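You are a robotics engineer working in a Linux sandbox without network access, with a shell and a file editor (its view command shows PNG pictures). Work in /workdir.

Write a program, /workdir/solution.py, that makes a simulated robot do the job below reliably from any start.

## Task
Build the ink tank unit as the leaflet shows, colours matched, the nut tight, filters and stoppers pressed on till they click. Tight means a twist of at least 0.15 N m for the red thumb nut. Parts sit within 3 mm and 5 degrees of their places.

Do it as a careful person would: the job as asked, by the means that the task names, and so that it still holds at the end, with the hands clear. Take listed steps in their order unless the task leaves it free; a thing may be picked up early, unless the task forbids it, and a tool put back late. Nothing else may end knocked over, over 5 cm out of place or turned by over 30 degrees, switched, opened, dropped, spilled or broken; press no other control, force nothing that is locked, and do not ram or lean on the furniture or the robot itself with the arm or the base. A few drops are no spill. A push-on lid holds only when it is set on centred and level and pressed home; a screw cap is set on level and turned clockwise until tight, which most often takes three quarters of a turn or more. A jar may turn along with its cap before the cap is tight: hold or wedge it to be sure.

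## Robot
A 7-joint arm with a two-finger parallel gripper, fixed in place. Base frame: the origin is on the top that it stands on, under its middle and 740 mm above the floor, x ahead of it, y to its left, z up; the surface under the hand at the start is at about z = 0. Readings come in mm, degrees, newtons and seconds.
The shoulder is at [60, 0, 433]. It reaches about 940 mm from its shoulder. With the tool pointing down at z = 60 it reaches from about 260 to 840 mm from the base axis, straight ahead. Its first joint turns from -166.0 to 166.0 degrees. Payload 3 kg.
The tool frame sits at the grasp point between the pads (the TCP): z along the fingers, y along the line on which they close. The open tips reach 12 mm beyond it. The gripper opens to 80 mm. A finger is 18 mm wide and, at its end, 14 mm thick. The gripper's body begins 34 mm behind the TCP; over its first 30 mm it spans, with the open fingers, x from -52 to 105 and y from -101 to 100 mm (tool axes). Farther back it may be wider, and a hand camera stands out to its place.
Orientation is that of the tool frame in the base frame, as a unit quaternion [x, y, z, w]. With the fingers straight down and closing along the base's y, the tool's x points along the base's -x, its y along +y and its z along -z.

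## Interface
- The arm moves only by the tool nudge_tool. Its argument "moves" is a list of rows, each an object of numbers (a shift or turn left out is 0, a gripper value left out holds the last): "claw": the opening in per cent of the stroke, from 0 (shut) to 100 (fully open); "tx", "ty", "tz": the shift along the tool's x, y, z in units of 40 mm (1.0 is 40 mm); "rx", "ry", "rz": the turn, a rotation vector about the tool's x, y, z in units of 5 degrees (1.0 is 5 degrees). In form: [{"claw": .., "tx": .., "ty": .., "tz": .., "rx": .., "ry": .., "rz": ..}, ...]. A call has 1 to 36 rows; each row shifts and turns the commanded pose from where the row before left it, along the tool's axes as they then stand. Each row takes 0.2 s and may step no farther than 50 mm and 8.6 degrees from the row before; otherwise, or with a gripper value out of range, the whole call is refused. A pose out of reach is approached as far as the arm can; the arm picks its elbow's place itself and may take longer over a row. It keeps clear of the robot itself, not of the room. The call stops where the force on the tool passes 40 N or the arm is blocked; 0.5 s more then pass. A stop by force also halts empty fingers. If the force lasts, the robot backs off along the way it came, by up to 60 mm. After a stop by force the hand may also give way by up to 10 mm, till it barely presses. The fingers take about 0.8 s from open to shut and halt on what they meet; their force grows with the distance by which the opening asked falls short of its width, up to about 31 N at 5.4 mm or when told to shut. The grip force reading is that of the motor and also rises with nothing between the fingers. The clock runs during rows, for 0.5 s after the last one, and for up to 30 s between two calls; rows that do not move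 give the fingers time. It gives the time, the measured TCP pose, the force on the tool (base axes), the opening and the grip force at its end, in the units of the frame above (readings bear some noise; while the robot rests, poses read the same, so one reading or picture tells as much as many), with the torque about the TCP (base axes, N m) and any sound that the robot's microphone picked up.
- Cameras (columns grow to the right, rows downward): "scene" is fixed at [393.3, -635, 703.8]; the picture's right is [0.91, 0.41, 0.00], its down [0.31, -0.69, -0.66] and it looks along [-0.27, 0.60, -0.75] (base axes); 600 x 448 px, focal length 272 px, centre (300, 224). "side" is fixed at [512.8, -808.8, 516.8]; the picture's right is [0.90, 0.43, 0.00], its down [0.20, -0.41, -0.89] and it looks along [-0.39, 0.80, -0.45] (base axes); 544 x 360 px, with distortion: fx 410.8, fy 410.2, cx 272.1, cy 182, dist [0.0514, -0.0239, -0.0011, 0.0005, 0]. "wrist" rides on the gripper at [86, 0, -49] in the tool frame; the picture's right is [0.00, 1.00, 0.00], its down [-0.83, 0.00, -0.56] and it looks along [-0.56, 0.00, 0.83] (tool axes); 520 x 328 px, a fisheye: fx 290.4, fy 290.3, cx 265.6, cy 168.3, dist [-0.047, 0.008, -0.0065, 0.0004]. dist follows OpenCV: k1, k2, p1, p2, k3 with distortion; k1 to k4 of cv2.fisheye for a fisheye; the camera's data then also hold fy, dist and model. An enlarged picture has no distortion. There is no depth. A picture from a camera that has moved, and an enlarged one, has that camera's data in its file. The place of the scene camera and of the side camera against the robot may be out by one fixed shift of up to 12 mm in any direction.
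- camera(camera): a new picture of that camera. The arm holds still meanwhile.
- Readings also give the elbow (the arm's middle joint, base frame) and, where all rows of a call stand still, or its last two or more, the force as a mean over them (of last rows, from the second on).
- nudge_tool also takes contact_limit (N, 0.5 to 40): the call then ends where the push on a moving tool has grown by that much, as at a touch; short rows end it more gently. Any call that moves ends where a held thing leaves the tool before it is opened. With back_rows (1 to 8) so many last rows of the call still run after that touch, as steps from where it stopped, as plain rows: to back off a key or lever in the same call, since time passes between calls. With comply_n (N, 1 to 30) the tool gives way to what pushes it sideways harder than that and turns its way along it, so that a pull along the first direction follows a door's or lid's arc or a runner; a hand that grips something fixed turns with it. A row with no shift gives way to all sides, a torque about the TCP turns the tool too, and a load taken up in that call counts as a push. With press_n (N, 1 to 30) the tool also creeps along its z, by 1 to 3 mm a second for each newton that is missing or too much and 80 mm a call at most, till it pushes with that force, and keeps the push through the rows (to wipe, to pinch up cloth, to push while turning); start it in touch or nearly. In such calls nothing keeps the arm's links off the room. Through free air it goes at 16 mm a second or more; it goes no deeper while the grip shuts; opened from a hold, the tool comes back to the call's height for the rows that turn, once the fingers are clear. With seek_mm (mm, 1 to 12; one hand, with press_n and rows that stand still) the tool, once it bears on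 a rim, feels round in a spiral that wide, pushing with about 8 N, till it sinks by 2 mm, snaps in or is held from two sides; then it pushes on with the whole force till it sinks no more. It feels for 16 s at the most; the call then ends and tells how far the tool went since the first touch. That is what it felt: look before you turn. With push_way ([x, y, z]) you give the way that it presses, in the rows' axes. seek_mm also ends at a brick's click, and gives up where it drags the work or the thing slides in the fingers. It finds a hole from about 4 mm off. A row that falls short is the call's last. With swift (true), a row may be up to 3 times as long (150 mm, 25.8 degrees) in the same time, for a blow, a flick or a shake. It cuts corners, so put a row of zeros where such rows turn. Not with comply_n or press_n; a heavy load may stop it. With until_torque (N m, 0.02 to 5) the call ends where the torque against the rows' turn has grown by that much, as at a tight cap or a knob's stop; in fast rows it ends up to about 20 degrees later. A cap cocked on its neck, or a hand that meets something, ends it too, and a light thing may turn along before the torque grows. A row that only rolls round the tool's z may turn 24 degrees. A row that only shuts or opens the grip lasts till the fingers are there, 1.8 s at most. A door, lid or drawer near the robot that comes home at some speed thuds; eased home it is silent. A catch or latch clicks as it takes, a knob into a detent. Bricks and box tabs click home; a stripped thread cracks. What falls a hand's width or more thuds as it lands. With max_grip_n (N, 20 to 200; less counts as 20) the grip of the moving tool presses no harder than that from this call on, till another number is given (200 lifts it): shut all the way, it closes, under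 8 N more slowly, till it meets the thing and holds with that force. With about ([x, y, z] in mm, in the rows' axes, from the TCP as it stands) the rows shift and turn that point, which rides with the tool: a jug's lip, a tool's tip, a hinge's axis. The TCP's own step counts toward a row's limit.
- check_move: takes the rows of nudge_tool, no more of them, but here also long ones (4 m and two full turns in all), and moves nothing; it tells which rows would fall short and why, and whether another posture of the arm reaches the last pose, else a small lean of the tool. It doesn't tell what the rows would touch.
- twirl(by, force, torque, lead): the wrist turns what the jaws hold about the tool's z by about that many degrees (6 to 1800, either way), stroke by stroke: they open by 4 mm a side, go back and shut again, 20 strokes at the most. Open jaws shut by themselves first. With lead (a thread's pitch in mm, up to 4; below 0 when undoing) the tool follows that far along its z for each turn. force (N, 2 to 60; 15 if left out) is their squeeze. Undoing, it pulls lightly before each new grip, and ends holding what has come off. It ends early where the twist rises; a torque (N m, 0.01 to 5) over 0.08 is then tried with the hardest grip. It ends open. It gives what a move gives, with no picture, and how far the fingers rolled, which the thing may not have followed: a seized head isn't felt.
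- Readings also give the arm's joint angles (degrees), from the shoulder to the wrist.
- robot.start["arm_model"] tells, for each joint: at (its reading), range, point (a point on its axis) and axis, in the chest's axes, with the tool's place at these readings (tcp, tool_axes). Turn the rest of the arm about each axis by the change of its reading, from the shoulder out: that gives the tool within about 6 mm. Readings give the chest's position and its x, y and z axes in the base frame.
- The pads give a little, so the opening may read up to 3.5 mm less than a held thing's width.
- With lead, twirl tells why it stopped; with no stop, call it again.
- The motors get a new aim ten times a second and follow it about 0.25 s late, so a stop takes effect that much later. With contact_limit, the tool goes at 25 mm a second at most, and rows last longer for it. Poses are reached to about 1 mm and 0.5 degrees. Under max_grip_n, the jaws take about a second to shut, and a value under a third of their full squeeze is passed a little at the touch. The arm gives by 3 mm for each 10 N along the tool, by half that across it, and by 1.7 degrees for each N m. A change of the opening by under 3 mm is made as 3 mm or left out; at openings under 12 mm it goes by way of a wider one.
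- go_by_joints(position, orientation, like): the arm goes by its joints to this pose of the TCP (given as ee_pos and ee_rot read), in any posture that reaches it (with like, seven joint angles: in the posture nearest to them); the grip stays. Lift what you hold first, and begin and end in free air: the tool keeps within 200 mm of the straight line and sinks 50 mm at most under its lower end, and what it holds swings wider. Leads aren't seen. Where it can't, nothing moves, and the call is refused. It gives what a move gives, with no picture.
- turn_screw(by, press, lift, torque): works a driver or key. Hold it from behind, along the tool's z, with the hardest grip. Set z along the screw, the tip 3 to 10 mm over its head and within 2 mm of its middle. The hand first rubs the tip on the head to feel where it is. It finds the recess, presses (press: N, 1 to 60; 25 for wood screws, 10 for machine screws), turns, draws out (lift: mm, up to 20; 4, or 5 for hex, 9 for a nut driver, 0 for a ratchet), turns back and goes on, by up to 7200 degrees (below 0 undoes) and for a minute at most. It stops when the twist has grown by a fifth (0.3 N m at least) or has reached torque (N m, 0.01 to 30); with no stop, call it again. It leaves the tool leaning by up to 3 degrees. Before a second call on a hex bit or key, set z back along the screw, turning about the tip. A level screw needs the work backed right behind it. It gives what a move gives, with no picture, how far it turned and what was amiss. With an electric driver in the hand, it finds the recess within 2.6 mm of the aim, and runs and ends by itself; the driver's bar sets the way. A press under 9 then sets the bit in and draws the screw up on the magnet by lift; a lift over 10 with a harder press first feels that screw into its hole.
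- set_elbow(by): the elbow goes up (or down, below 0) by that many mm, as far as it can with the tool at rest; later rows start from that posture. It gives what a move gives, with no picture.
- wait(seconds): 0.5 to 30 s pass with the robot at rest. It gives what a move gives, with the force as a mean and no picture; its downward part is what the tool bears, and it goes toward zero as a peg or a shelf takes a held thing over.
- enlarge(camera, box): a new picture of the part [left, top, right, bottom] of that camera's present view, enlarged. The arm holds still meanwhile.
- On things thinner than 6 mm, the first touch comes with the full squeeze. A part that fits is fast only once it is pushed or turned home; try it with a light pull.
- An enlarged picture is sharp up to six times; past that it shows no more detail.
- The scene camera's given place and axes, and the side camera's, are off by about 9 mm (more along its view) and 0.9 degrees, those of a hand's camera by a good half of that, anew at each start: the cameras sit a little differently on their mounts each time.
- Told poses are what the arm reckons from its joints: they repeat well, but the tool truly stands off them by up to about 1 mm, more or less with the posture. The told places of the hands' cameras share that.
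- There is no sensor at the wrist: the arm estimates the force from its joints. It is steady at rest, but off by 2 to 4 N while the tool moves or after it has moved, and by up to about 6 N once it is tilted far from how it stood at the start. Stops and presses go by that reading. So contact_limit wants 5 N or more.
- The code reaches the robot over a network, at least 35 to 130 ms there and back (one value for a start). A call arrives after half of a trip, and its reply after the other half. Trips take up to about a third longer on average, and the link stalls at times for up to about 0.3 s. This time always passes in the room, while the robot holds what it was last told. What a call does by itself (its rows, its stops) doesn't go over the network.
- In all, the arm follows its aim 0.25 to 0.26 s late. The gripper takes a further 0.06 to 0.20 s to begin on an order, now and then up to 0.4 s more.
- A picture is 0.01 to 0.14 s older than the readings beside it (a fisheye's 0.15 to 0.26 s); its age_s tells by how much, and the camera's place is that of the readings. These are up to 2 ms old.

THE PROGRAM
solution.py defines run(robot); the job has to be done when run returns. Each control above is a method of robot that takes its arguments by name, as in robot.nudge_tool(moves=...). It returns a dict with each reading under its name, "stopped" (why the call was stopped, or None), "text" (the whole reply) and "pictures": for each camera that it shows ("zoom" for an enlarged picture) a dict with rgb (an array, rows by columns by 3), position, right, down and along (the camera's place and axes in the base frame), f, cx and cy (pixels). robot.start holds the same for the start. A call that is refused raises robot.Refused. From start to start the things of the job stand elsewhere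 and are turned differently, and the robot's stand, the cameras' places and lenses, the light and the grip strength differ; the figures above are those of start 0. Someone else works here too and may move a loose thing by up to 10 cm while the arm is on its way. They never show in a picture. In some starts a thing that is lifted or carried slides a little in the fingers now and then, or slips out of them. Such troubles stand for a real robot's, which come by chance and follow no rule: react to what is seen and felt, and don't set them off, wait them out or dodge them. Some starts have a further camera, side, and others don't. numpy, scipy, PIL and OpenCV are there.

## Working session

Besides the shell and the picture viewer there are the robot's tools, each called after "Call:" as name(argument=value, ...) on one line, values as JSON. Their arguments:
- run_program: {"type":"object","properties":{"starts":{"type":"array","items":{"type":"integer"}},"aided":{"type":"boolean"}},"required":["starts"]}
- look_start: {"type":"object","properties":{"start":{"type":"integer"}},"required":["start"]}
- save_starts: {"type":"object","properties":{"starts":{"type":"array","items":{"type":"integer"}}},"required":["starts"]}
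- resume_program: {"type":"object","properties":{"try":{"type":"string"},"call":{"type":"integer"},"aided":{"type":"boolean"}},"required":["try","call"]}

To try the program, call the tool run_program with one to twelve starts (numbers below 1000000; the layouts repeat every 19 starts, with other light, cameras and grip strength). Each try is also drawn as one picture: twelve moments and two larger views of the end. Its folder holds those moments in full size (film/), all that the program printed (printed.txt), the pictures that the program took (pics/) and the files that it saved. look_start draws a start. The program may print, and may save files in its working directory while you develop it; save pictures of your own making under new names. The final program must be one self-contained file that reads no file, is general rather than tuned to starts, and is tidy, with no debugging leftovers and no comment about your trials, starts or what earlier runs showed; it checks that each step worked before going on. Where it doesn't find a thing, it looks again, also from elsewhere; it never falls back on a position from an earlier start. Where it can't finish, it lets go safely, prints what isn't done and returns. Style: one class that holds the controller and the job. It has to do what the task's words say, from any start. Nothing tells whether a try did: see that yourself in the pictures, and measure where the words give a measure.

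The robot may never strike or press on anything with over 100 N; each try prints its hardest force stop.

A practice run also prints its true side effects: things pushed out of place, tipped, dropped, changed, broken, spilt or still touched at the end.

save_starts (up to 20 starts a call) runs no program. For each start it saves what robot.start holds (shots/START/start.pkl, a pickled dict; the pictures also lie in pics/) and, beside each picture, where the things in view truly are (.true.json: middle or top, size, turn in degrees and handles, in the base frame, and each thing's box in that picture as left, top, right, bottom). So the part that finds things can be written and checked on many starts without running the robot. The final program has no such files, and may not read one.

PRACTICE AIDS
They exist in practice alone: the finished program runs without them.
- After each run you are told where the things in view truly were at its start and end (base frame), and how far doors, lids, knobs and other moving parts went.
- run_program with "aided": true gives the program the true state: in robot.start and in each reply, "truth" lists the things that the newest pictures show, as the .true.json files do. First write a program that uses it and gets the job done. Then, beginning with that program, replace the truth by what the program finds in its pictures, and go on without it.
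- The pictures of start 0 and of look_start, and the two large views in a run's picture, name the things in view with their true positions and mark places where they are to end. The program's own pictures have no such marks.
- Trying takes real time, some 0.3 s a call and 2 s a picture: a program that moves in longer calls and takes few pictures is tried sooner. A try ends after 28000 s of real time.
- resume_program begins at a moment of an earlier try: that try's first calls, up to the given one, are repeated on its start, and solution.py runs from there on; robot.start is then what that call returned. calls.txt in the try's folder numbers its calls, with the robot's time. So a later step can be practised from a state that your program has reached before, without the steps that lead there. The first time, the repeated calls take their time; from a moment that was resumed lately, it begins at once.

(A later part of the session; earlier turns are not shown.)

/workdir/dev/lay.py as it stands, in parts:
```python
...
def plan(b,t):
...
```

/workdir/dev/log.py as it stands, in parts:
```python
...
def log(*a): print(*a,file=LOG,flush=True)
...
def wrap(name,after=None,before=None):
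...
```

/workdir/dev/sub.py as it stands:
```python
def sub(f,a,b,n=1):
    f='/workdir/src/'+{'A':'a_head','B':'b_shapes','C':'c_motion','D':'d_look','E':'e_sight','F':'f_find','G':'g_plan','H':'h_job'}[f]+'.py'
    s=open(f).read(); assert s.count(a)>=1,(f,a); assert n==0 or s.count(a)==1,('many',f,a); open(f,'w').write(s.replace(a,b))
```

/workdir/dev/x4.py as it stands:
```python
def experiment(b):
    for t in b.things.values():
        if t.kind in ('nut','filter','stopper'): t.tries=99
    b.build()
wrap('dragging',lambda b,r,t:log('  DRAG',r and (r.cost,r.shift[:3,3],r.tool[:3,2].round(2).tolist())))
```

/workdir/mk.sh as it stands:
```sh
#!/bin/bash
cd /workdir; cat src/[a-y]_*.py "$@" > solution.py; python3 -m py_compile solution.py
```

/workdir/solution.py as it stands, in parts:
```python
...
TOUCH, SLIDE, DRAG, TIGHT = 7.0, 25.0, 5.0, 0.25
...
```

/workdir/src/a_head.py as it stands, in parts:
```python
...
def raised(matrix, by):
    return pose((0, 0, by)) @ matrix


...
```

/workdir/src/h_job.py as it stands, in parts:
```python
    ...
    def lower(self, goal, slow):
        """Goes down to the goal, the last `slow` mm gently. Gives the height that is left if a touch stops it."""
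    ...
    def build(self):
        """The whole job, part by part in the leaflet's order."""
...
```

View /tmp/a.png

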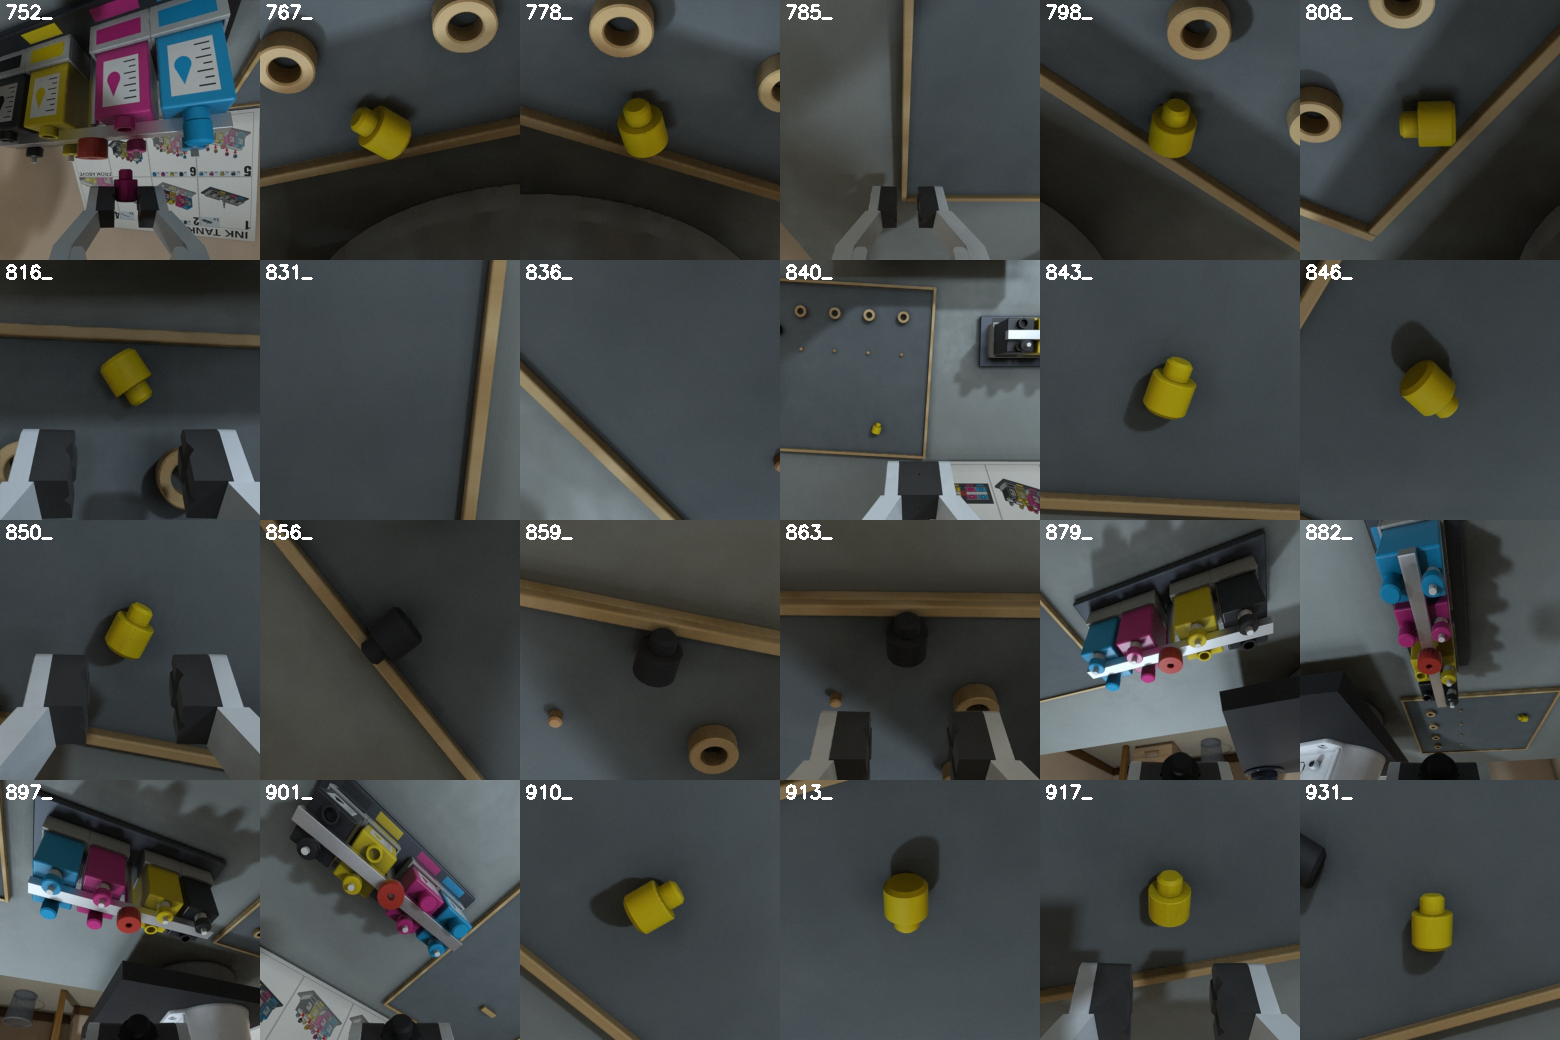

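```bash
cd /workdir && python3 - <<'EOF'
import sys; sys.path.insert(0,'/workdir/dev')
from sub import sub
sub('H','self.lower(raised(plan.tool, -4.0), 14.0)','self.lower(raised(plan.tool, -2.0), 12.0)')
EOF
python3 dev/mkx.py 049_start118 170 dev/x4.py; sed -n 286,293p runs/049_start118/calls.txt
```

```text
286 460.3 s nudge_tool
287 461.5 s nudge_tool
288 462.6 s wait
289 462.8 s check_move
290 464.2 s nudge_tool
291 465.3 s go_by_joints
292 466.4 s wait
293 466.5 s enlarge
```

Call:
resume_program(try="049_start118", call=290)

```text
start 118: the program ran to its end; ended at 580 s after 68 calls; force stops 0; side effects: none; picture: runs/053_start118/film.png
truly, at the start (base frame, mm): ink tank holder middle [400.0, 266.0, 53.0], turned 0.0 degrees; cyan ink tank middle [210.0, 269.0, 48.0], turned 0.0 degrees; magenta ink tank middle [436.0, 374.0, 42.0], turned -108.0 degrees; yellow ink tank middle [210.0, 195.0, 48.0], turned 0.0 degrees; black ink tank middle [332.0, 382.0, 42.0], turned -172.0 degrees; clamp bar middle [90.0, 286.0, 19.0], turned 90.0 degrees; cyan stopper middle [746.0, 249.0, 14.0], turned 91.0 degrees; cyan air filter middle [738.0, 297.0, 15.0], turned -107.0 degrees; magenta stopper middle [603.0, 75.0, 8.0], turned 118.0 degrees; magenta air filter middle [750.0, 384.0, 15.0], turned 86.0 degrees; yellow stopper middle [684.0, 179.0, 14.0], turned -147.0 degrees; yellow air filter middle [409.0, 448.0, 9.0], turned 60.0 degrees; black stopper middle [689.0, 235.0, 14.0], turned -86.0 degrees; black air filter middle [714.0, 343.0, 15.0], turned -12.0 degrees; red thumb nut middle [638.0, 298.0, 14.0], turned 140.0 degrees
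truly, at the end (base frame, mm): ink tank holder middle [400.0, 266.0, 53.0], turned 0.0 degrees; cyan ink tank middle [322.0, 265.0, 52.0], turned 0.0 degrees; magenta ink tank middle [368.0, 266.0, 52.0], turned 0.0 degrees; yellow ink tank middle [432.0, 266.0, 52.0], turned 0.0 degrees; black ink tank middle [478.0, 265.0, 52.0], turned 0.0 degrees; clamp bar middle [400.0, 266.0, 90.0], turned -179.0 degrees; cyan stopper middle [746.0, 249.0, 14.0], turned 91.0 degrees; cyan air filter middle [738.0, 297.0, 15.0], turned -107.0 degrees; magenta stopper middle [603.0, 75.0, 8.0], turned 118.0 degrees; magenta air filter middle [750.0, 384.0, 15.0], turned 86.0 degrees; yellow stopper middle [684.0, 179.0, 14.0], turned -147.0 degrees; yellow air filter middle [409.0, 448.0, 9.0], turned 60.0 degrees; black stopper middle [689.0, 235.0, 14.0], turned -86.0 degrees; black air filter middle [714.0, 343.0, 15.0], turned -12.0 degrees; red thumb nut middle [638.0, 298.0, 14.0], turned 140.0 degrees; ink tank tray middle [110.0, 306.0, 7.0], turned 0.0 degrees
Not done: thumb nut, cyan filter, magenta filter, yellow filter, black filter, cyan stopper, magenta stopper, yellow stopper, black stopper.
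```

```bash
cd /workdir && cut -c1-200 runs/053_start118/log.txt | grep -v "tray share"; python3 dev/mkx.py 049_start109 218 dev/x4.py
```

```text
== clamp bar call 1 t 465 cpu 1
  sight0 examine clamp bar ['0.96/8.8', '0.96/7.9', '0.44/0.6'] [346.9 339.1   9.9] axis [0.1 0.  1. ]  1.4s
  fit1 examine clamp bar share 0.95 ev 8.7 moved [ 0.1 -0.  -0. ] [-0.  0.  0.] 
  take4 None 0.1s
  take5 None 0.1s
  take6 None 0.2s
  take7 None 1.2s
  DRAG (np.float64(25.839099520427325), array([-35.4,  35.3,   0. ]), [-0.12, -0.45, -0.88])
   #8 nudge_tool {} [414.8 361.8 190.7] F [ 0.5  1.  -1.9] gap 0.0   
   #11 nudge_tool {'contact_limit': 7.0} [346.4 338.1  31.2] F [1.3 3.2 0. ] gap 0.0  stopped in row 13: the force on the tool changed by as much as was asked 
  lower left 5.2
   #12 nudge_tool {'press_n': 5.0} [310.1 371.2  31.7] F [3.7 0.1 6.3] gap 0.0   
== clamp bar call 13 t 495 cpu 5
  sight8 examine clamp bar ['0.95/8.7', '0.95/7.7', '0.49/0.4'] [318.1 364.5  11.2] axis [0.1 0.  1. ]  1.4s
  fit9 examine clamp bar share 0.94 ev 8.5 moved [ 0.1 -0.1 -0. ] [-0.  0.  0.] 
  take12 None 0.1s
  take13 None 0.1s
  take14 None 0.1s
  take15 cost 16.0 w 13 tool z [-0.06, -0.41, -0.91] at [314.6 364.6  23.5] part in hand [-5.8  2.7 10.6] 1.7s
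  fit16 close_on clamp bar share 0.83 ev 5.5 moved [ 0.2  0.  -0. ] [ 0. -0. -0.] 
   #25 nudge_tool {'contact_limit': 7.0} [314.5 364.   23.9] F [2.3 2.  0.7] gap 27.0   
  lower left 0.0
   #26 nudge_tool {} [315.1 365.5  26. ] F [1.7 2.7 6. ] gap 12.6   
   #32 nudge_tool {'contact_limit': 7.0} [204.1 340.3  25.2] F [0.5 0.7 0.5] gap 12.6  stopped in row 17: the force on the tool changed by as much as was asked 
  lower left 4.4
  laid
== clamp bar call 34 t 532 cpu 10
  sight17 examine clamp bar ['0.94/8.6', '0.94/7.6', '0.52/1.8'] [203.7 343.7  10.7] axis [ 0. -0.  1.]  1.2s
  fit18 examine clamp bar share 0.93 ev 8.5 moved [ 0.1  0.1 -0. ] [-0. -0. -0.] 
  take21 cost 3.8 w 13 tool z [-0.0, 0.0, -1.0] at [203.7 343.8  19.1] part in hand [ 0.  -0.   7.8] 0.1s
  fit22 close_on clamp bar share 0.88 ev 5.8 moved [-0.1 -0.6 -0. ] [ 0.  -0.   0.1] 
   #46 nudge_tool {'contact_limit': 7.0} [203.4 343.5  19.2] F [ 0.8  1.3 -0.4] gap 21.5   
  lower left 0.0
   #47 nudge_tool {} [203.3 343.4  19.3] F [ 0.9  1.3 -1.3] gap 12.6   
  fit23 check_grip clamp bar share 0.81 ev 3.6 moved [-0.   0.1 -0.6] [-0.   0.3 -0.1] 
  fit24 sight_unit holder share 0.63 ev 3.9 moved [-1.2  0.  -0.5] [0.  0.  0.3] 
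  fit25 sight_unit holder share 0.63 ev 3.9 moved [-1.2  0.  -0.5] [0.  0.  0.3] 
   #58 nudge_tool {'contact_limit': 7.0} [399.8 266.5 116. ] F [ 0.5  0.3 -1.4] gap 12.6   
  lower left 0.0
   #59 nudge_tool {'contact_limit': 7.0} [399.4 265.9  98.4] F [ 0.8  1.  -1.3] gap 12.6   
  lower left 0.0
  set_on done
  fit26 sight_unit holder share 0.61 ev 4.1 moved [ 0.5 -0.1 -0.5] [0. 0. 0.] 
  fit27 sight_unit holder share 0.61 ev 4.1 moved [ 0.5 -0.1 -0.5] [0. 0. 0.] 
  fit28 height_on_seat clamp bar share 0.94 ev 6.3 moved [-0.2  0.3  0.6] [-0.1  0.2  0.3] 
  fit29 height_on_seat clamp bar share 0.94 ev 6.3 moved [-0.2  0.3  0.5] [-0.1  0.2  0.3] 
  fit30 height_on_seat clamp bar share 0.94 ev 6.3 moved [-0.2  0.3 -2.3] [-0.1  0.3  0.3] 
  fit31 height_on_seat clamp bar share 0.94 ev 6.3 moved [-0.2  0.3 -2.3] [-0.1  0.3  0.3] 
  fit32 height_on_seat clamp bar share 0.94 ev 6.3 moved [-0.2  0.3 -5.2] [-0.1  0.3  0.3] 
  fit33 height_on_seat clamp bar share 0.94 ev 6.3 moved [-0.2  0.3 -5.2] [-0.1  0.3  0.3] 
  fit34 height_on_seat clamp bar share 0.93 ev 6.1 moved [-0.1  0.3 -7.8] [-0.1  0.   0.3] 
  fit35 height_on_seat clamp bar share 0.93 ev 6.1 moved [-0.1  0.3 -7.8] [-0.1  0.   0.3] 
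  height 0.5502775277493157
  RECOVER
!! Not done: thumb nut, cyan filter, magenta filter, yellow filter, black filter, cyan stopper, magenta stopper, yellow stopper, black stopper.
```

Call:
resume_program(try="049_start109", call=448)

```text
start 109: the program ran to its end; ended at 781 s after 46 calls; force stops 0; side effects: none; picture: runs/054_start109/film.png
truly, at the start (base frame, mm): ink tank holder middle [436.0, -59.0, 53.0], turned -45.0 degrees; cyan ink tank middle [303.0, 77.0, 48.0], turned -45.0 degrees; magenta ink tank middle [515.0, 28.0, 42.0], turned -167.0 degrees; yellow ink tank middle [260.0, 117.0, 48.0], turned -56.0 degrees; black ink tank middle [459.0, 76.0, 42.0], turned -140.0 degrees; clamp bar middle [230.0, 174.0, 19.0], turned 45.0 degrees; cyan stopper middle [451.0, -338.0, 8.0], turned 145.0 degrees; cyan air filter middle [706.0, -264.0, 15.0], turned -146.0 degrees; magenta stopper middle [669.0, -387.0, 14.0], turned 68.0 degrees; magenta air filter middle [786.0, -267.0, 14.0], turned 155.0 degrees; yellow stopper middle [702.0, -407.0, 14.0], turned 61.0 degrees; yellow air filter middle [613.0, 10.0, 9.0], turned -168.0 degrees; black stopper middle [565.0, -452.0, 8.0], turned 160.0 degrees; black air filter middle [768.0, -306.0, 14.0], turned 136.0 degrees; red thumb nut middle [666.0, -246.0, 14.0], turned -179.0 degrees
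truly, at the end (base frame, mm): ink tank holder middle [436.0, -59.0, 53.0], turned -45.0 degrees; cyan ink tank middle [380.0, -4.0, 52.0], turned -45.0 degrees; magenta ink tank middle [413.0, -37.0, 52.0], turned -45.0 degrees; yellow ink tank middle [459.0, -82.0, 52.0], turned -45.0 degrees; black ink tank middle [491.0, -115.0, 52.0], turned -45.0 degrees; clamp bar middle [436.0, -60.0, 90.0], turned -46.0 degrees; cyan stopper middle [451.0, -338.0, 8.0], turned 145.0 degrees; cyan air filter middle [752.0, -342.0, 15.0], turned -158.0 degrees; magenta stopper middle [695.0, -454.0, 14.0], turned -126.0 degrees; magenta air filter middle [833.0, -369.0, 15.0], turned -37.0 degrees; yellow stopper middle [726.0, -478.0, 14.0], turned 48.0 degrees; yellow air filter middle [688.0, -10.0, 9.0], turned 168.0 degrees; black stopper middle [565.0, -452.0, 8.0], turned 160.0 degrees; black air filter middle [808.0, -405.0, 15.0], turned -57.0 degrees; red thumb nut middle [718.0, -320.0, 14.0], turned 169.0 degrees
Not done: thumb nut, cyan filter, magenta filter, yellow filter, black filter, cyan stopper, magenta stopper, yellow stopper, black stopper.
```

```bash
cd /workdir && cut -c1-200 runs/054_start109/log.txt | grep -v -E "tray share|height_on" | head -40; python3 dev/mkx.py 049_start106 201 dev/x4.py
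```

```text
== clamp bar call 1 t 707 cpu 1
  sight0 examine clamp bar ['0.89/7.7', '0.90/6.7', '0.47/0.0'] [410.4  55.   13.2] axis [ 0.1 -0.   1. ]  1.6s
  fit1 examine clamp bar share 0.87 ev 7.3 moved [-0.   0.1  0. ] [0.  0.  0.1] 
  take4 None 0.1s
  take5 None 0.1s
  take6 None 0.2s
  take7 None 1.5s
  DRAG (np.float64(21.28247058221723), array([17.6, 46.8,  0. ]), [-0.36, -0.3, -0.88])
   #8 nudge_tool {} [463.7  17.9 183.7] F [0.9 0.3 0.1] gap 0.0   
   #11 nudge_tool {'contact_limit': 7.0} [409.1  54.4  33.2] F [ 1.3 -0.2  2.2] gap 0.0  stopped in row 11: the force on the tool changed by as much as was asked 
  lower left 6.0
   #12 nudge_tool {'press_n': 5.0} [426.8 101.4  33. ] F [ 0.7 -2.4  4.1] gap 0.0   
== clamp bar call 13 t 737 cpu 6
  sight8 examine clamp bar ['0.89/7.7', '0.92/7.3', '0.47/1.1'] [425.9  92.   15. ] axis [ 0.1 -0.   1. ]  1.1s
  fit9 examine clamp bar share 0.87 ev 7.4 moved [-0.  0. -0.] [0. 0. 0.] 
  take12 cost 11.2 w 13 tool z [-0.3, -0.28, -0.91] at [426.9  92.9  23.2] part in hand [-1.1  1.4  8.1] 0.1s
  fit13 close_on clamp bar share 0.65 ev 2.9 moved [-0.1  1.2 -0. ] [ 0.  -0.   0.7] 
   #25 nudge_tool {'contact_limit': 7.0} [427.6  95.   22.8] F [ 1.9 -1.2  1.4] gap 25.0   
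  lower left 0.0
   #26 nudge_tool {} [428.3  95.3  24.9] F [ 0.5 -0.7  8. ] gap 12.6   
  fit14 check_grip clamp bar share 0.58 ev 1.7 moved [ 0.  -1.1 -0.2] [-0.7 -0.7  0.6] 
  fit15 check_grip clamp bar share 0.77 ev 3.5 moved [-2.2  0.7 -2.5] [0.3 0.3 0.4] 
  fit16 check_grip clamp bar share 0.58 ev 1.7 moved [-0.5 -0.6 -0.2] [-0.9 -0.9  0.6] 
  fit17 check_grip clamp bar share 0.78 ev 3.6 moved [-2.1  0.5 -2.8] [0.6 0.6 0.3] 
  fit18 check_grip clamp bar share 0.79 ev 3.7 moved [-1.5 -0.1 -3.1] [-6.3 -6.4  0.3] 
  fit19 check_grip clamp bar share 0.78 ev 3.6 moved [-2.8  1.2 -2.7] [7.5 7.6 0.3] 
  fit20 check_grip clamp bar share 0.43 ev 0.3 moved [-1.5 -0.4 -2.9] [-5.1 -5.3  0.7] 
  fit21 check_grip clamp bar share 0.37 ev -0.3 moved [-1.9  0.5 -1.7] [ 2.9  2.8 -0.3] 
  fit22 check_grip clamp bar share 0.00 ev -0.0 moved [0. 0. 0.] [-0.  0. -0.] 
  fit23 check_grip clamp bar share 0.55 ev 1.3 moved [-4.1  2.7 -3.1] [25.6 25.8  0.2] 
  fit24 sight_unit holder share 0.64 ev 4.4 moved [-0.3  0.5  0. ] [ 0.  -0.  -0.1] 
  fit25 sight_unit holder share 0.64 ev 4.4 moved [-0.3  0.5  0. ] [ 0.  -0.  -0.1] 
   #37 nudge_tool {'contact_limit': 7.0} [436.6 -60.8 118.4] F [-0.3  2.   1. ] gap 12.6   
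  lower left 0.0
   #38 nudge_tool {'contact_limit': 7.0} [437.  -60.6 102.3] F [0.3 2.7 1.9] gap 12.6  stopped in row 9: the force on the tool changed by as much as was asked 
  lower left 2.5
  set_on done
  fit26 sight_unit holder share 0.69 ev 6.0 moved [0.1 0.  0.1] [ 0. -0. -0.] 
  fit27 sight_unit holder share 0.69 ev 6.0 moved [0.1 0.  0.1] [ 0. -0. -0.] 
  height 1.443263238883162
```

Call:
resume_program(try="049_start106", call=450)

```text
start 106: the program ran to its end; ended at 884 s after 88 calls; force stops 0; side effects: none; picture: runs/055_start106/film.png
truly, at the start (base frame, mm): ink tank holder middle [266.0, 150.0, 53.0], turned -90.0 degrees; cyan ink tank middle [222.0, 408.0, 48.0], turned -167.0 degrees; magenta ink tank middle [366.0, 156.0, 42.0], turned -62.0 degrees; yellow ink tank middle [195.0, 340.0, 48.0], turned -90.0 degrees; black ink tank middle [320.0, 336.0, 48.0], turned -61.0 degrees; clamp bar middle [286.0, 460.0, 19.0], turned 0.0 degrees; cyan stopper middle [239.0, -137.0, 14.0], turned 36.0 degrees; cyan air filter middle [352.0, -119.0, 15.0], turned 126.0 degrees; magenta stopper middle [175.0, -103.0, 14.0], turned 8.0 degrees; magenta air filter middle [346.0, -298.0, 10.0], turned -34.0 degrees; yellow stopper middle [207.0, -339.0, 8.0], turned 60.0 degrees; yellow air filter middle [397.0, 64.0, 9.0], turned -83.0 degrees; black stopper middle [103.0, -202.0, 8.0], turned 99.0 degrees; black air filter middle [428.0, -91.0, 15.0], turned 173.0 degrees; red thumb nut middle [351.0, -215.0, 14.0], turned -60.0 degrees; ink fittings tray middle [306.0, -140.0, 8.0], turned -90.0 degrees
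truly, at the end (base frame, mm): ink tank holder middle [277.0, 142.0, 53.0], turned -83.0 degrees; cyan ink tank middle [268.0, 219.0, 52.0], turned -83.0 degrees; magenta ink tank middle [273.0, 173.0, 52.0], turned -83.0 degrees; yellow ink tank middle [280.0, 110.0, 52.0], turned -84.0 degrees; black ink tank middle [287.0, 64.0, 52.0], turned -83.0 degrees; clamp bar middle [276.0, 142.0, 90.0], turned -83.0 degrees; cyan stopper middle [239.0, -137.0, 14.0], turned 17.0 degrees; cyan air filter middle [352.0, -119.0, 15.0], turned 71.0 degrees; magenta stopper middle [175.0, -103.0, 14.0], turned 156.0 degrees; magenta air filter middle [346.0, -298.0, 10.0], turned -34.0 degrees; yellow stopper middle [207.0, -339.0, 8.0], turned 60.0 degrees; yellow air filter middle [414.0, 28.0, 9.0], turned 164.0 degrees; black stopper middle [103.0, -202.0, 8.0], turned 99.0 degrees; black air filter middle [428.0, -91.0, 15.0], turned 99.0 degrees; red thumb nut middle [351.0, -215.0, 14.0], turned -60.0 degrees; ink unit leaflet middle [581.0, 158.0, 133.0], turned -91.0 degrees
Not done: thumb nut, cyan filter, magenta filter, yellow filter, black filter, cyan stopper, magenta stopper, yellow stopper, black stopper.
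```

```bash
cd /workdir && cut -c1-200 runs/055_start106/log.txt | grep -v -E "tray share|height_on|check_grip" | head -60; cat > dev/x5.py <<'EOF'
def experiment(b):
    for t in b.things.values():
        if t.kind in ('bar','nut','filter','stopper'): t.tries=99
    b.build()
EOF
python3 dev/mkx.py 049_start105 183 dev/x5.py
```

```text
== clamp bar call 1 t 740 cpu 0
  sight0 examine clamp bar ['0.46/0.9', '0.46/0.9', '0.46/-0.1'] [320.9 181.3  16.1] axis [-0. -0.  1.]  1.4s
  sight1 examine clamp bar ['0.41/0.1', '0.41/-0.8', '0.11/-5.3'] [320.9 169.3  12.8] axis [ 1.   0.1 -0. ]  2.0s
  sight2 search clamp bar ['0.96/6.0', '0.65/2.7', '0.59/2.1'] [345.  257.1  14. ] axis [ 0.9  0.5 -0. ]  3.3s
  sight3 search clamp bar ['0.80/4.3', '0.52/1.2', '0.43/0.3'] [344.6 249.7  35.6] axis [ 0.9  0.5 -0. ]  1.0s
  sight4 search clamp bar ['0.29/-1.1', '0.20/-2.1', '0.17/-2.7'] [343.9 229.8  92.9] axis [ 0.9  0.5 -0. ]  1.2s
  sight5 examine clamp bar ['0.94/7.2', '0.92/6.9', '0.57/2.5'] [346.9 258.4  10.9] axis [0.9 0.5 0.1]  1.5s
  fit6 examine clamp bar share 0.87 ev 7.2 moved [ 0.5 -0.5 -0. ] [0.  0.  0.1] 
  take9 None 0.0s
  take10 None 0.1s
  take11 None 0.2s
  take12 cost 14.7 w 10 tool z [-0.13, -0.54, -0.83] at [344.8 267.1  25.3] part in hand [ 3.6  1.4 14. ] 2.0s
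  DRAG (np.float64(4.112763061386946), array([17.5,  9.7,  0. ]), [-0.54, -0.3, -0.79])
   #23 nudge_tool {} [402.3 236.5 192.8] F [-1.  -0.8  1.5] gap 0.0   
   #26 nudge_tool {'contact_limit': 7.0} [349.4 258.9  36.9] F [-0.7  0.1  0.7] gap 0.0  stopped in row 12: the force on the tool changed by as much as was asked 
  lower left 5.3
   #27 nudge_tool {'press_n': 5.0} [365.7 268.5  32.1] F [-0.9 -0.3  0.3] gap 0.0   
== clamp bar call 28 t 796 cpu 14
  sight13 examine clamp bar ['0.88/7.6', '0.91/7.0', '0.33/-1.1'] [355.4 262.1  11.7] axis [ 0.  -0.1  1. ]  1.3s
  fit14 examine clamp bar share 0.84 ev 7.0 moved [ 0.1 -0.3 -0. ] [0. 0. 0.] 
  take17 None 0.1s
  take18 None 0.1s
  take19 None 0.2s
  take20 cost 12.9 w 13 tool z [0.01, -0.49, -0.87] at [349.6 273.9  20.8] part in hand [ 8.3  0.1 13.2] 1.6s
  fit21 close_on clamp bar share 0.80 ev 4.6 moved [-0.8 -0.2 -0. ] [0.  0.  0.1] 
   #40 nudge_tool {'contact_limit': 7.0} [348.6 274.5  20.8] F [-0.7 -0.8  1.6] gap 25.2   
  lower left 0.0
   #41 nudge_tool {} [348.6 274.5  20.6] F [-0.5 -0.5  1.1] gap 12.6   
   #46 nudge_tool {'contact_limit': 7.0} [374.7 369.2  24.5] F [-1.  -0.6  1.4] gap 12.6   
  lower left 0.0
  laid
== clamp bar call 48 t 828 cpu 19
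  sight22 examine clamp bar ['0.89/7.8', '0.90/6.9', '0.40/0.0'] [373.8 354.2  13.7] axis [-0.  0.  1.]  0.9s
  fit23 examine clamp bar share 0.87 ev 7.4 moved [-0.   0.1 -0. ] [-0. -0. -0.] 
  take26 cost 3.5 w 13 tool z [-0.04, -0.24, -0.97] at [373.9 355.1  20.9] part in hand [-0.8 -0.   6.7] 0.2s
  fit27 close_on clamp bar share 0.89 ev 6.0 moved [-0.7 -0.2 -0. ] [ 0. -0. -0.] 
   #60 nudge_tool {'contact_limit': 7.0} [373.  354.5  20.5] F [-0.9  0.3  2.6] gap 20.7   
  lower left 0.0
   #61 nudge_tool {} [373.1 354.5  20.5] F [-0.5  0.5  3. ] gap 12.9   
  fit38 sight_unit holder share 0.66 ev 5.0 moved [-1.1  0.6 -0.6] [-0.   0.1 -0.5] 
  fit39 sight_unit holder share 0.66 ev 5.0 moved [-1.1  0.6 -0.6] [ 0.   0.1 -0.5] 
   #75 nudge_tool {'contact_limit': 7.0} [277.  141.8 114.7] F [-1.  -0.3  1.2] gap 12.9   
  lower left 0.0
   #76 nudge_tool {'contact_limit': 7.0} [276.4 141.6  96.8] F [0.1 1.7 1.9] gap 12.9   
  lower left 0.0
  set_on done
  fit40 sight_unit holder share 0.66 ev 5.6 moved [ 0.3  0.1 -0.9] [0.  0.1 0.1] 
  fit41 sight_unit holder share 0.66 ev 5.6 moved [ 0.3  0.1 -0.9] [0.  0.1 0.1] 
  height 0.2666228783624973
  RECOVER
!! Not done: thumb nut, cyan filter, magenta filter, yellow filter, black filter, cyan stopper, magenta stopper, yellow stopper, black stopper.
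```

Call:
resume_program(try="049_start105", call=434)

```text
start 105: the program ran to its end; ended at 989 s after 108 calls; force stops 0; side effects: none; picture: runs/056_start105/film.png
truly, at the start (base frame, mm): ink tank holder middle [266.0, 250.0, 53.0], turned -90.0 degrees; cyan ink tank middle [269.0, 440.0, 48.0], turned -90.0 degrees; magenta ink tank middle [387.0, 238.0, 42.0], turned 72.0 degrees; yellow ink tank middle [195.0, 440.0, 48.0], turned -90.0 degrees; black ink tank middle [343.0, 440.0, 48.0], turned -90.0 degrees; clamp bar middle [286.0, 560.0, 19.0], turned 0.0 degrees; cyan stopper middle [226.0, -132.0, 14.0], turned 170.0 degrees; cyan air filter middle [306.0, -191.0, 15.0], turned -128.0 degrees; magenta stopper middle [234.0, -3.0, 14.0], turned -145.0 degrees; magenta air filter middle [317.0, -152.0, 14.0], turned 71.0 degrees; yellow stopper middle [169.0, 11.0, 14.0], turned -57.0 degrees; yellow air filter middle [388.0, 310.0, 9.0], turned -95.0 degrees; black stopper middle [229.0, -196.0, 15.0], turned 91.0 degrees; black air filter middle [264.0, -134.0, 15.0], turned 92.0 degrees; red thumb nut middle [338.0, -51.0, 14.0], turned -118.0 degrees; ink unit leaflet middle [586.0, 250.0, 133.0], turned -90.0 degrees
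truly, at the end (base frame, mm): ink tank holder middle [266.0, 250.0, 53.0], turned -90.0 degrees; cyan ink tank middle [266.0, 328.0, 52.0], turned -90.0 degrees; magenta ink tank middle [267.0, 282.0, 52.0], turned -90.0 degrees; yellow ink tank middle [266.0, 218.0, 52.0], turned -90.0 degrees; black ink tank middle [266.0, 172.0, 52.0], turned -90.0 degrees; clamp bar middle [286.0, 560.0, 19.0], turned 0.0 degrees; cyan stopper middle [226.0, -132.0, 14.0], turned 170.0 degrees; cyan air filter middle [306.0, -191.0, 15.0], turned -128.0 degrees; magenta stopper middle [234.0, -3.0, 14.0], turned -145.0 degrees; magenta air filter middle [317.0, -152.0, 15.0], turned 70.0 degrees; yellow stopper middle [169.0, 11.0, 14.0], turned -57.0 degrees; yellow air filter middle [329.0, 340.0, 9.0], turned 97.0 degrees; black stopper middle [229.0, -197.0, 15.0], turned 95.0 degrees; black air filter middle [264.0, -134.0, 15.0], turned 92.0 degrees; red thumb nut middle [338.0, -51.0, 14.0], turned -118.0 degrees; ink unit leaflet middle [586.0, 250.0, 133.0], turned -90.0 degrees
Not done: thumb nut, cyan filter, magenta filter, yellow filter, black filter, cyan stopper, magenta stopper, yellow stopper, black stopper, clamp bar.
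```

```bash
cd /workdir && cut -c1-200 runs/056_start105/log.txt | grep -v -E "tray share|height_on|check_grip" | head -50; python3 dev/mkx.py 049_start113 59 dev/x5.py
```

```text
== black tank call 1 t 782 cpu 1
  sight0 examine black tank [] 0.4s
  sight1 search black tank ['0.87/4.3'] [272.5 114.9  35.6] axis [ 0.  -0.9 -0.4]  2.3s
  sight2 search black tank ['0.87/4.3', '0.58/1.2', '0.58/1.1'] [272.5 114.9  35.6] axis [ 0.  -0.9 -0.4]  11.4s
  sight3 search black tank ['0.87/4.3'] [272.5 114.9  35.6] axis [ 0.  -0.9 -0.4]  2.2s
  sight4 search black tank ['0.58/1.7'] [270.4 124.3  82.6] axis [ 0.   0.4 -0.9]  2.7s
  sight5 search black tank ['0.87/4.3', '0.58/1.7', '0.38/-0.1'] [272.5 114.9  35.6] axis [ 0.  -0.9 -0.4]  7.0s
  sight6 search black tank ['0.87/4.3'] [272.5 114.9  35.6] axis [ 0.  -0.9 -0.4]  2.3s
  sight7 search black tank ['0.52/1.2'] [268.6 126.8 128.6] axis [ 0.   0.4 -0.9]  2.7s
  sight8 search black tank ['0.87/4.3', '0.52/1.2', '0.34/-0.6'] [272.5 114.9  35.6] axis [ 0.  -0.9 -0.4]  7.3s
  sight9 examine black tank ['0.84/9.1'] [272.4 114.9  37.4] axis [ 0.  -0.9 -0.5]  6.4s
  sight10 examine black tank ['0.84/9.1', '0.35/-0.8', '0.29/-1.8'] [272.4 114.9  37.4] axis [ 0.  -0.9 -0.5]  8.9s
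  fit11 examine black tank share 0.71 ev 6.5 moved [-0.4  0.3  0. ] [-0.  -0.  -0.2] 
  take14 None 0.0s
  take15 cost 10.8 w 50 tool z [-0.02, 0.62, -0.79] at [273.   88.   24.8] part in hand [65.  -0.  14.8] 0.8s
  fit16 close_on black tank share 0.52 ev 1.5 moved [ 0.  -0.4  0. ] [-0.   0.   0.2] 
   #34 nudge_tool {'contact_limit': 7.0} [273.2  88.3  25.6] F [ 1.1  0.6 -0.4] gap 58.1   
  lower left 0.0
   #35 nudge_tool {} [273.1  88.2  25.6] F [1.2 0.6 0.5] gap 50.2   
   #43 nudge_tool {'contact_limit': 7.0} [ 413.9 -153.6   28.9] F [ 1.   0.3 -1. ] gap 50.2   
  lower left 0.0
  laid
== black tank call 45 t 885 cpu 39
  sight17 examine black tank ['0.82/8.3', '0.84/7.9', '0.84/7.8'] [ 384.7 -149.1   23.5] axis [ 1.  -0.1 -0. ]  3.1s
  fit18 examine black tank share 0.75 ev 7.1 moved [-0.1 -0.2 -0. ] [ 0.   0.  -0.1] 
  take21 None 0.1s
  take22 cost 3.9 w 50 tool z [-0.61, 0.08, -0.79] at [ 414.9 -153.6   28.9] part in hand [52.  -0.  43.9] 0.8s
  fit23 close_on black tank share 0.66 ev 3.0 moved [-1.2  0.1 -0. ] [ 0.   0.  -0.2] 
   #57 nudge_tool {'contact_limit': 7.0} [ 413.6 -152.8   28.9] F [ 0.2 -1.1 -2.6] gap 58.1   
  lower left 0.0
   #58 nudge_tool {} [ 413.6 -152.9   28.8] F [ 0.7  0.4 -2.1] gap 50.2   
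   #65 nudge_tool {'contact_limit': 7.0} [ 388.6 -150.4   74.1] F [-0.1 -3.1  1.4] gap 50.2  stopped in row 19: the force on the tool changed by as much as was asked 
  lower left 1.9
  laid
== black tank call 67 t 926 cpu 44
  sight24 examine black tank ['0.74/7.1', '0.72/6.7', '0.72/6.7'] [ 386.1 -149.    42.4] axis [-0.  0.  1.]  3.4s
  fit25 examine black tank share 0.71 ev 6.6 moved [-0.1 -0.1 -0. ] [ 0. -0.  0.] 
  take28 cost 3.4 w 50 tool z [-0.0, 0.0, -1.0] at [ 386.  -149.1   75.6] part in hand [ 0.  -0.  69.3] 0.2s
  fit29 close_on black tank share 0.68 ev 4.1 moved [-1.1  0.6 -0. ] [ 0.  -0.   0.1] 
   #80 nudge_tool {'contact_limit': 7.0} [ 385.  -148.4   75.6] F [ 1.6 -1.6 -0.9] gap 58.1   
  lower left 0.0
   #81 nudge_tool {} [ 385.  -148.3   75.5] F [ 1.7 -1.9 -0.8] gap 50.2   
   #87 go_by_joints REFUSED it found no way there; nothing moved
  fit31 sight_unit holder share 0.72 ev 6.6 moved [-0.3  0.1 -1. ] [-0.   0.   0.3] 
  fit32 sight_unit holder share 0.72 ev 6.6 moved [-0.3  0.1 -1. ] [-0.   0.   0.3] 
   #95 nudge_tool {'contact_limit': 7.0} [266.6 172.4 102.2] F [ 0.7 -0.6 -0.1] gap 50.2   
  lower left 0.0
   #96 nudge_tool {'contact_limit': 7.0} [266.7 172.3  79.9] F [ 2.3 -2.7  1.1] gap 50.2   
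  lower left 0.0
  set_on done
```

Call:
resume_program(try="049_start113", call=113)

```text
start 113: the program ran to its end; ended at 477 s after 171 calls; force stops 0; side effects: none; picture: runs/057_start113/film.png
truly, at the start (base frame, mm): ink tank holder middle [400.0, 266.0, 53.0], turned 0.0 degrees; cyan ink tank middle [210.0, 269.0, 48.0], turned 0.0 degrees; magenta ink tank middle [438.0, 354.0, 42.0], turned -9.0 degrees; yellow ink tank middle [210.0, 195.0, 48.0], turned 0.0 degrees; black ink tank middle [340.0, 443.0, 42.0], turned 0.0 degrees; clamp bar middle [90.0, 286.0, 19.0], turned 90.0 degrees; cyan stopper middle [694.0, 170.0, 14.0], turned -17.0 degrees; cyan air filter middle [727.0, 338.0, 15.0], turned 72.0 degrees; magenta stopper middle [732.0, 169.0, 14.0], turned 73.0 degrees; magenta air filter middle [784.0, 340.0, 15.0], turned -166.0 degrees; yellow stopper middle [722.0, 231.0, 14.0], turned 113.0 degrees; yellow air filter middle [588.0, 378.0, 15.0], turned 7.0 degrees; black stopper middle [667.0, 93.0, 8.0], turned 37.0 degrees; black air filter middle [668.0, 356.0, 15.0], turned 104.0 degrees; red thumb nut middle [648.0, 311.0, 14.0], turned -61.0 degrees; ink unit leaflet middle [400.0, 586.0, 133.0], turned 0.0 degrees
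truly, at the end (base frame, mm): ink tank holder middle [400.0, 266.0, 53.0], turned 0.0 degrees; cyan ink tank middle [321.0, 265.0, 52.0], turned 0.0 degrees; magenta ink tank middle [367.0, 266.0, 52.0], turned 0.0 degrees; yellow ink tank middle [431.0, 266.0, 52.0], turned 0.0 degrees; black ink tank middle [478.0, 266.0, 52.0], turned 0.0 degrees; clamp bar middle [90.0, 286.0, 19.0], turned 90.0 degrees; cyan stopper middle [694.0, 170.0, 14.0], turned -17.0 degrees; cyan air filter middle [727.0, 338.0, 15.0], turned 72.0 degrees; magenta stopper middle [732.0, 169.0, 14.0], turned 73.0 degrees; magenta air filter middle [784.0, 340.0, 15.0], turned -166.0 degrees; yellow stopper middle [722.0, 231.0, 14.0], turned 113.0 degrees; yellow air filter middle [588.0, 378.0, 15.0], turned 7.0 degrees; black stopper middle [667.0, 93.0, 8.0], turned 37.0 degrees; black air filter middle [668.0, 356.0, 15.0], turned 104.0 degrees; red thumb nut middle [648.0, 311.0, 14.0], turned -61.0 degrees
Not done: thumb nut, cyan filter, magenta filter, yellow filter, black filter, cyan stopper, magenta stopper, yellow stopper, black stopper, clamp bar.
```

```bash
cd /workdir && grep -E "^==|!!|laid" runs/057_start113/log.txt | cut -c1-150; cat >> dev/log.py <<'EOF'
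wrap('dragging',lambda b,r,t:log('!! DRAG',r and (r.cost,r.shift[:3,3],r.tool[:3,2].round(2).tolist())))
EOF
rm -rf dev/src_058; cp -r src dev/src_058; ./mk.sh; awk 'length>120' solution.py; python3 -m pyflakes solution.py 2>&1 | head; ./mk.sh dev/log.py
```

```text
== cyan tank call 1 t 219 cpu 0
== magenta tank call 38 t 276 cpu 14
== yellow tank call 71 t 324 cpu 21
== black tank call 116 t 393 cpu 29
  laid
== black tank call 136 t 429 cpu 34
!! Not done: thumb nut, cyan filter, magenta filter, yellow filter, black filter, cyan stopper, magenta stopper, yellow stopper, black stopper, clamp 
python3.13: No module named pyflakes
```

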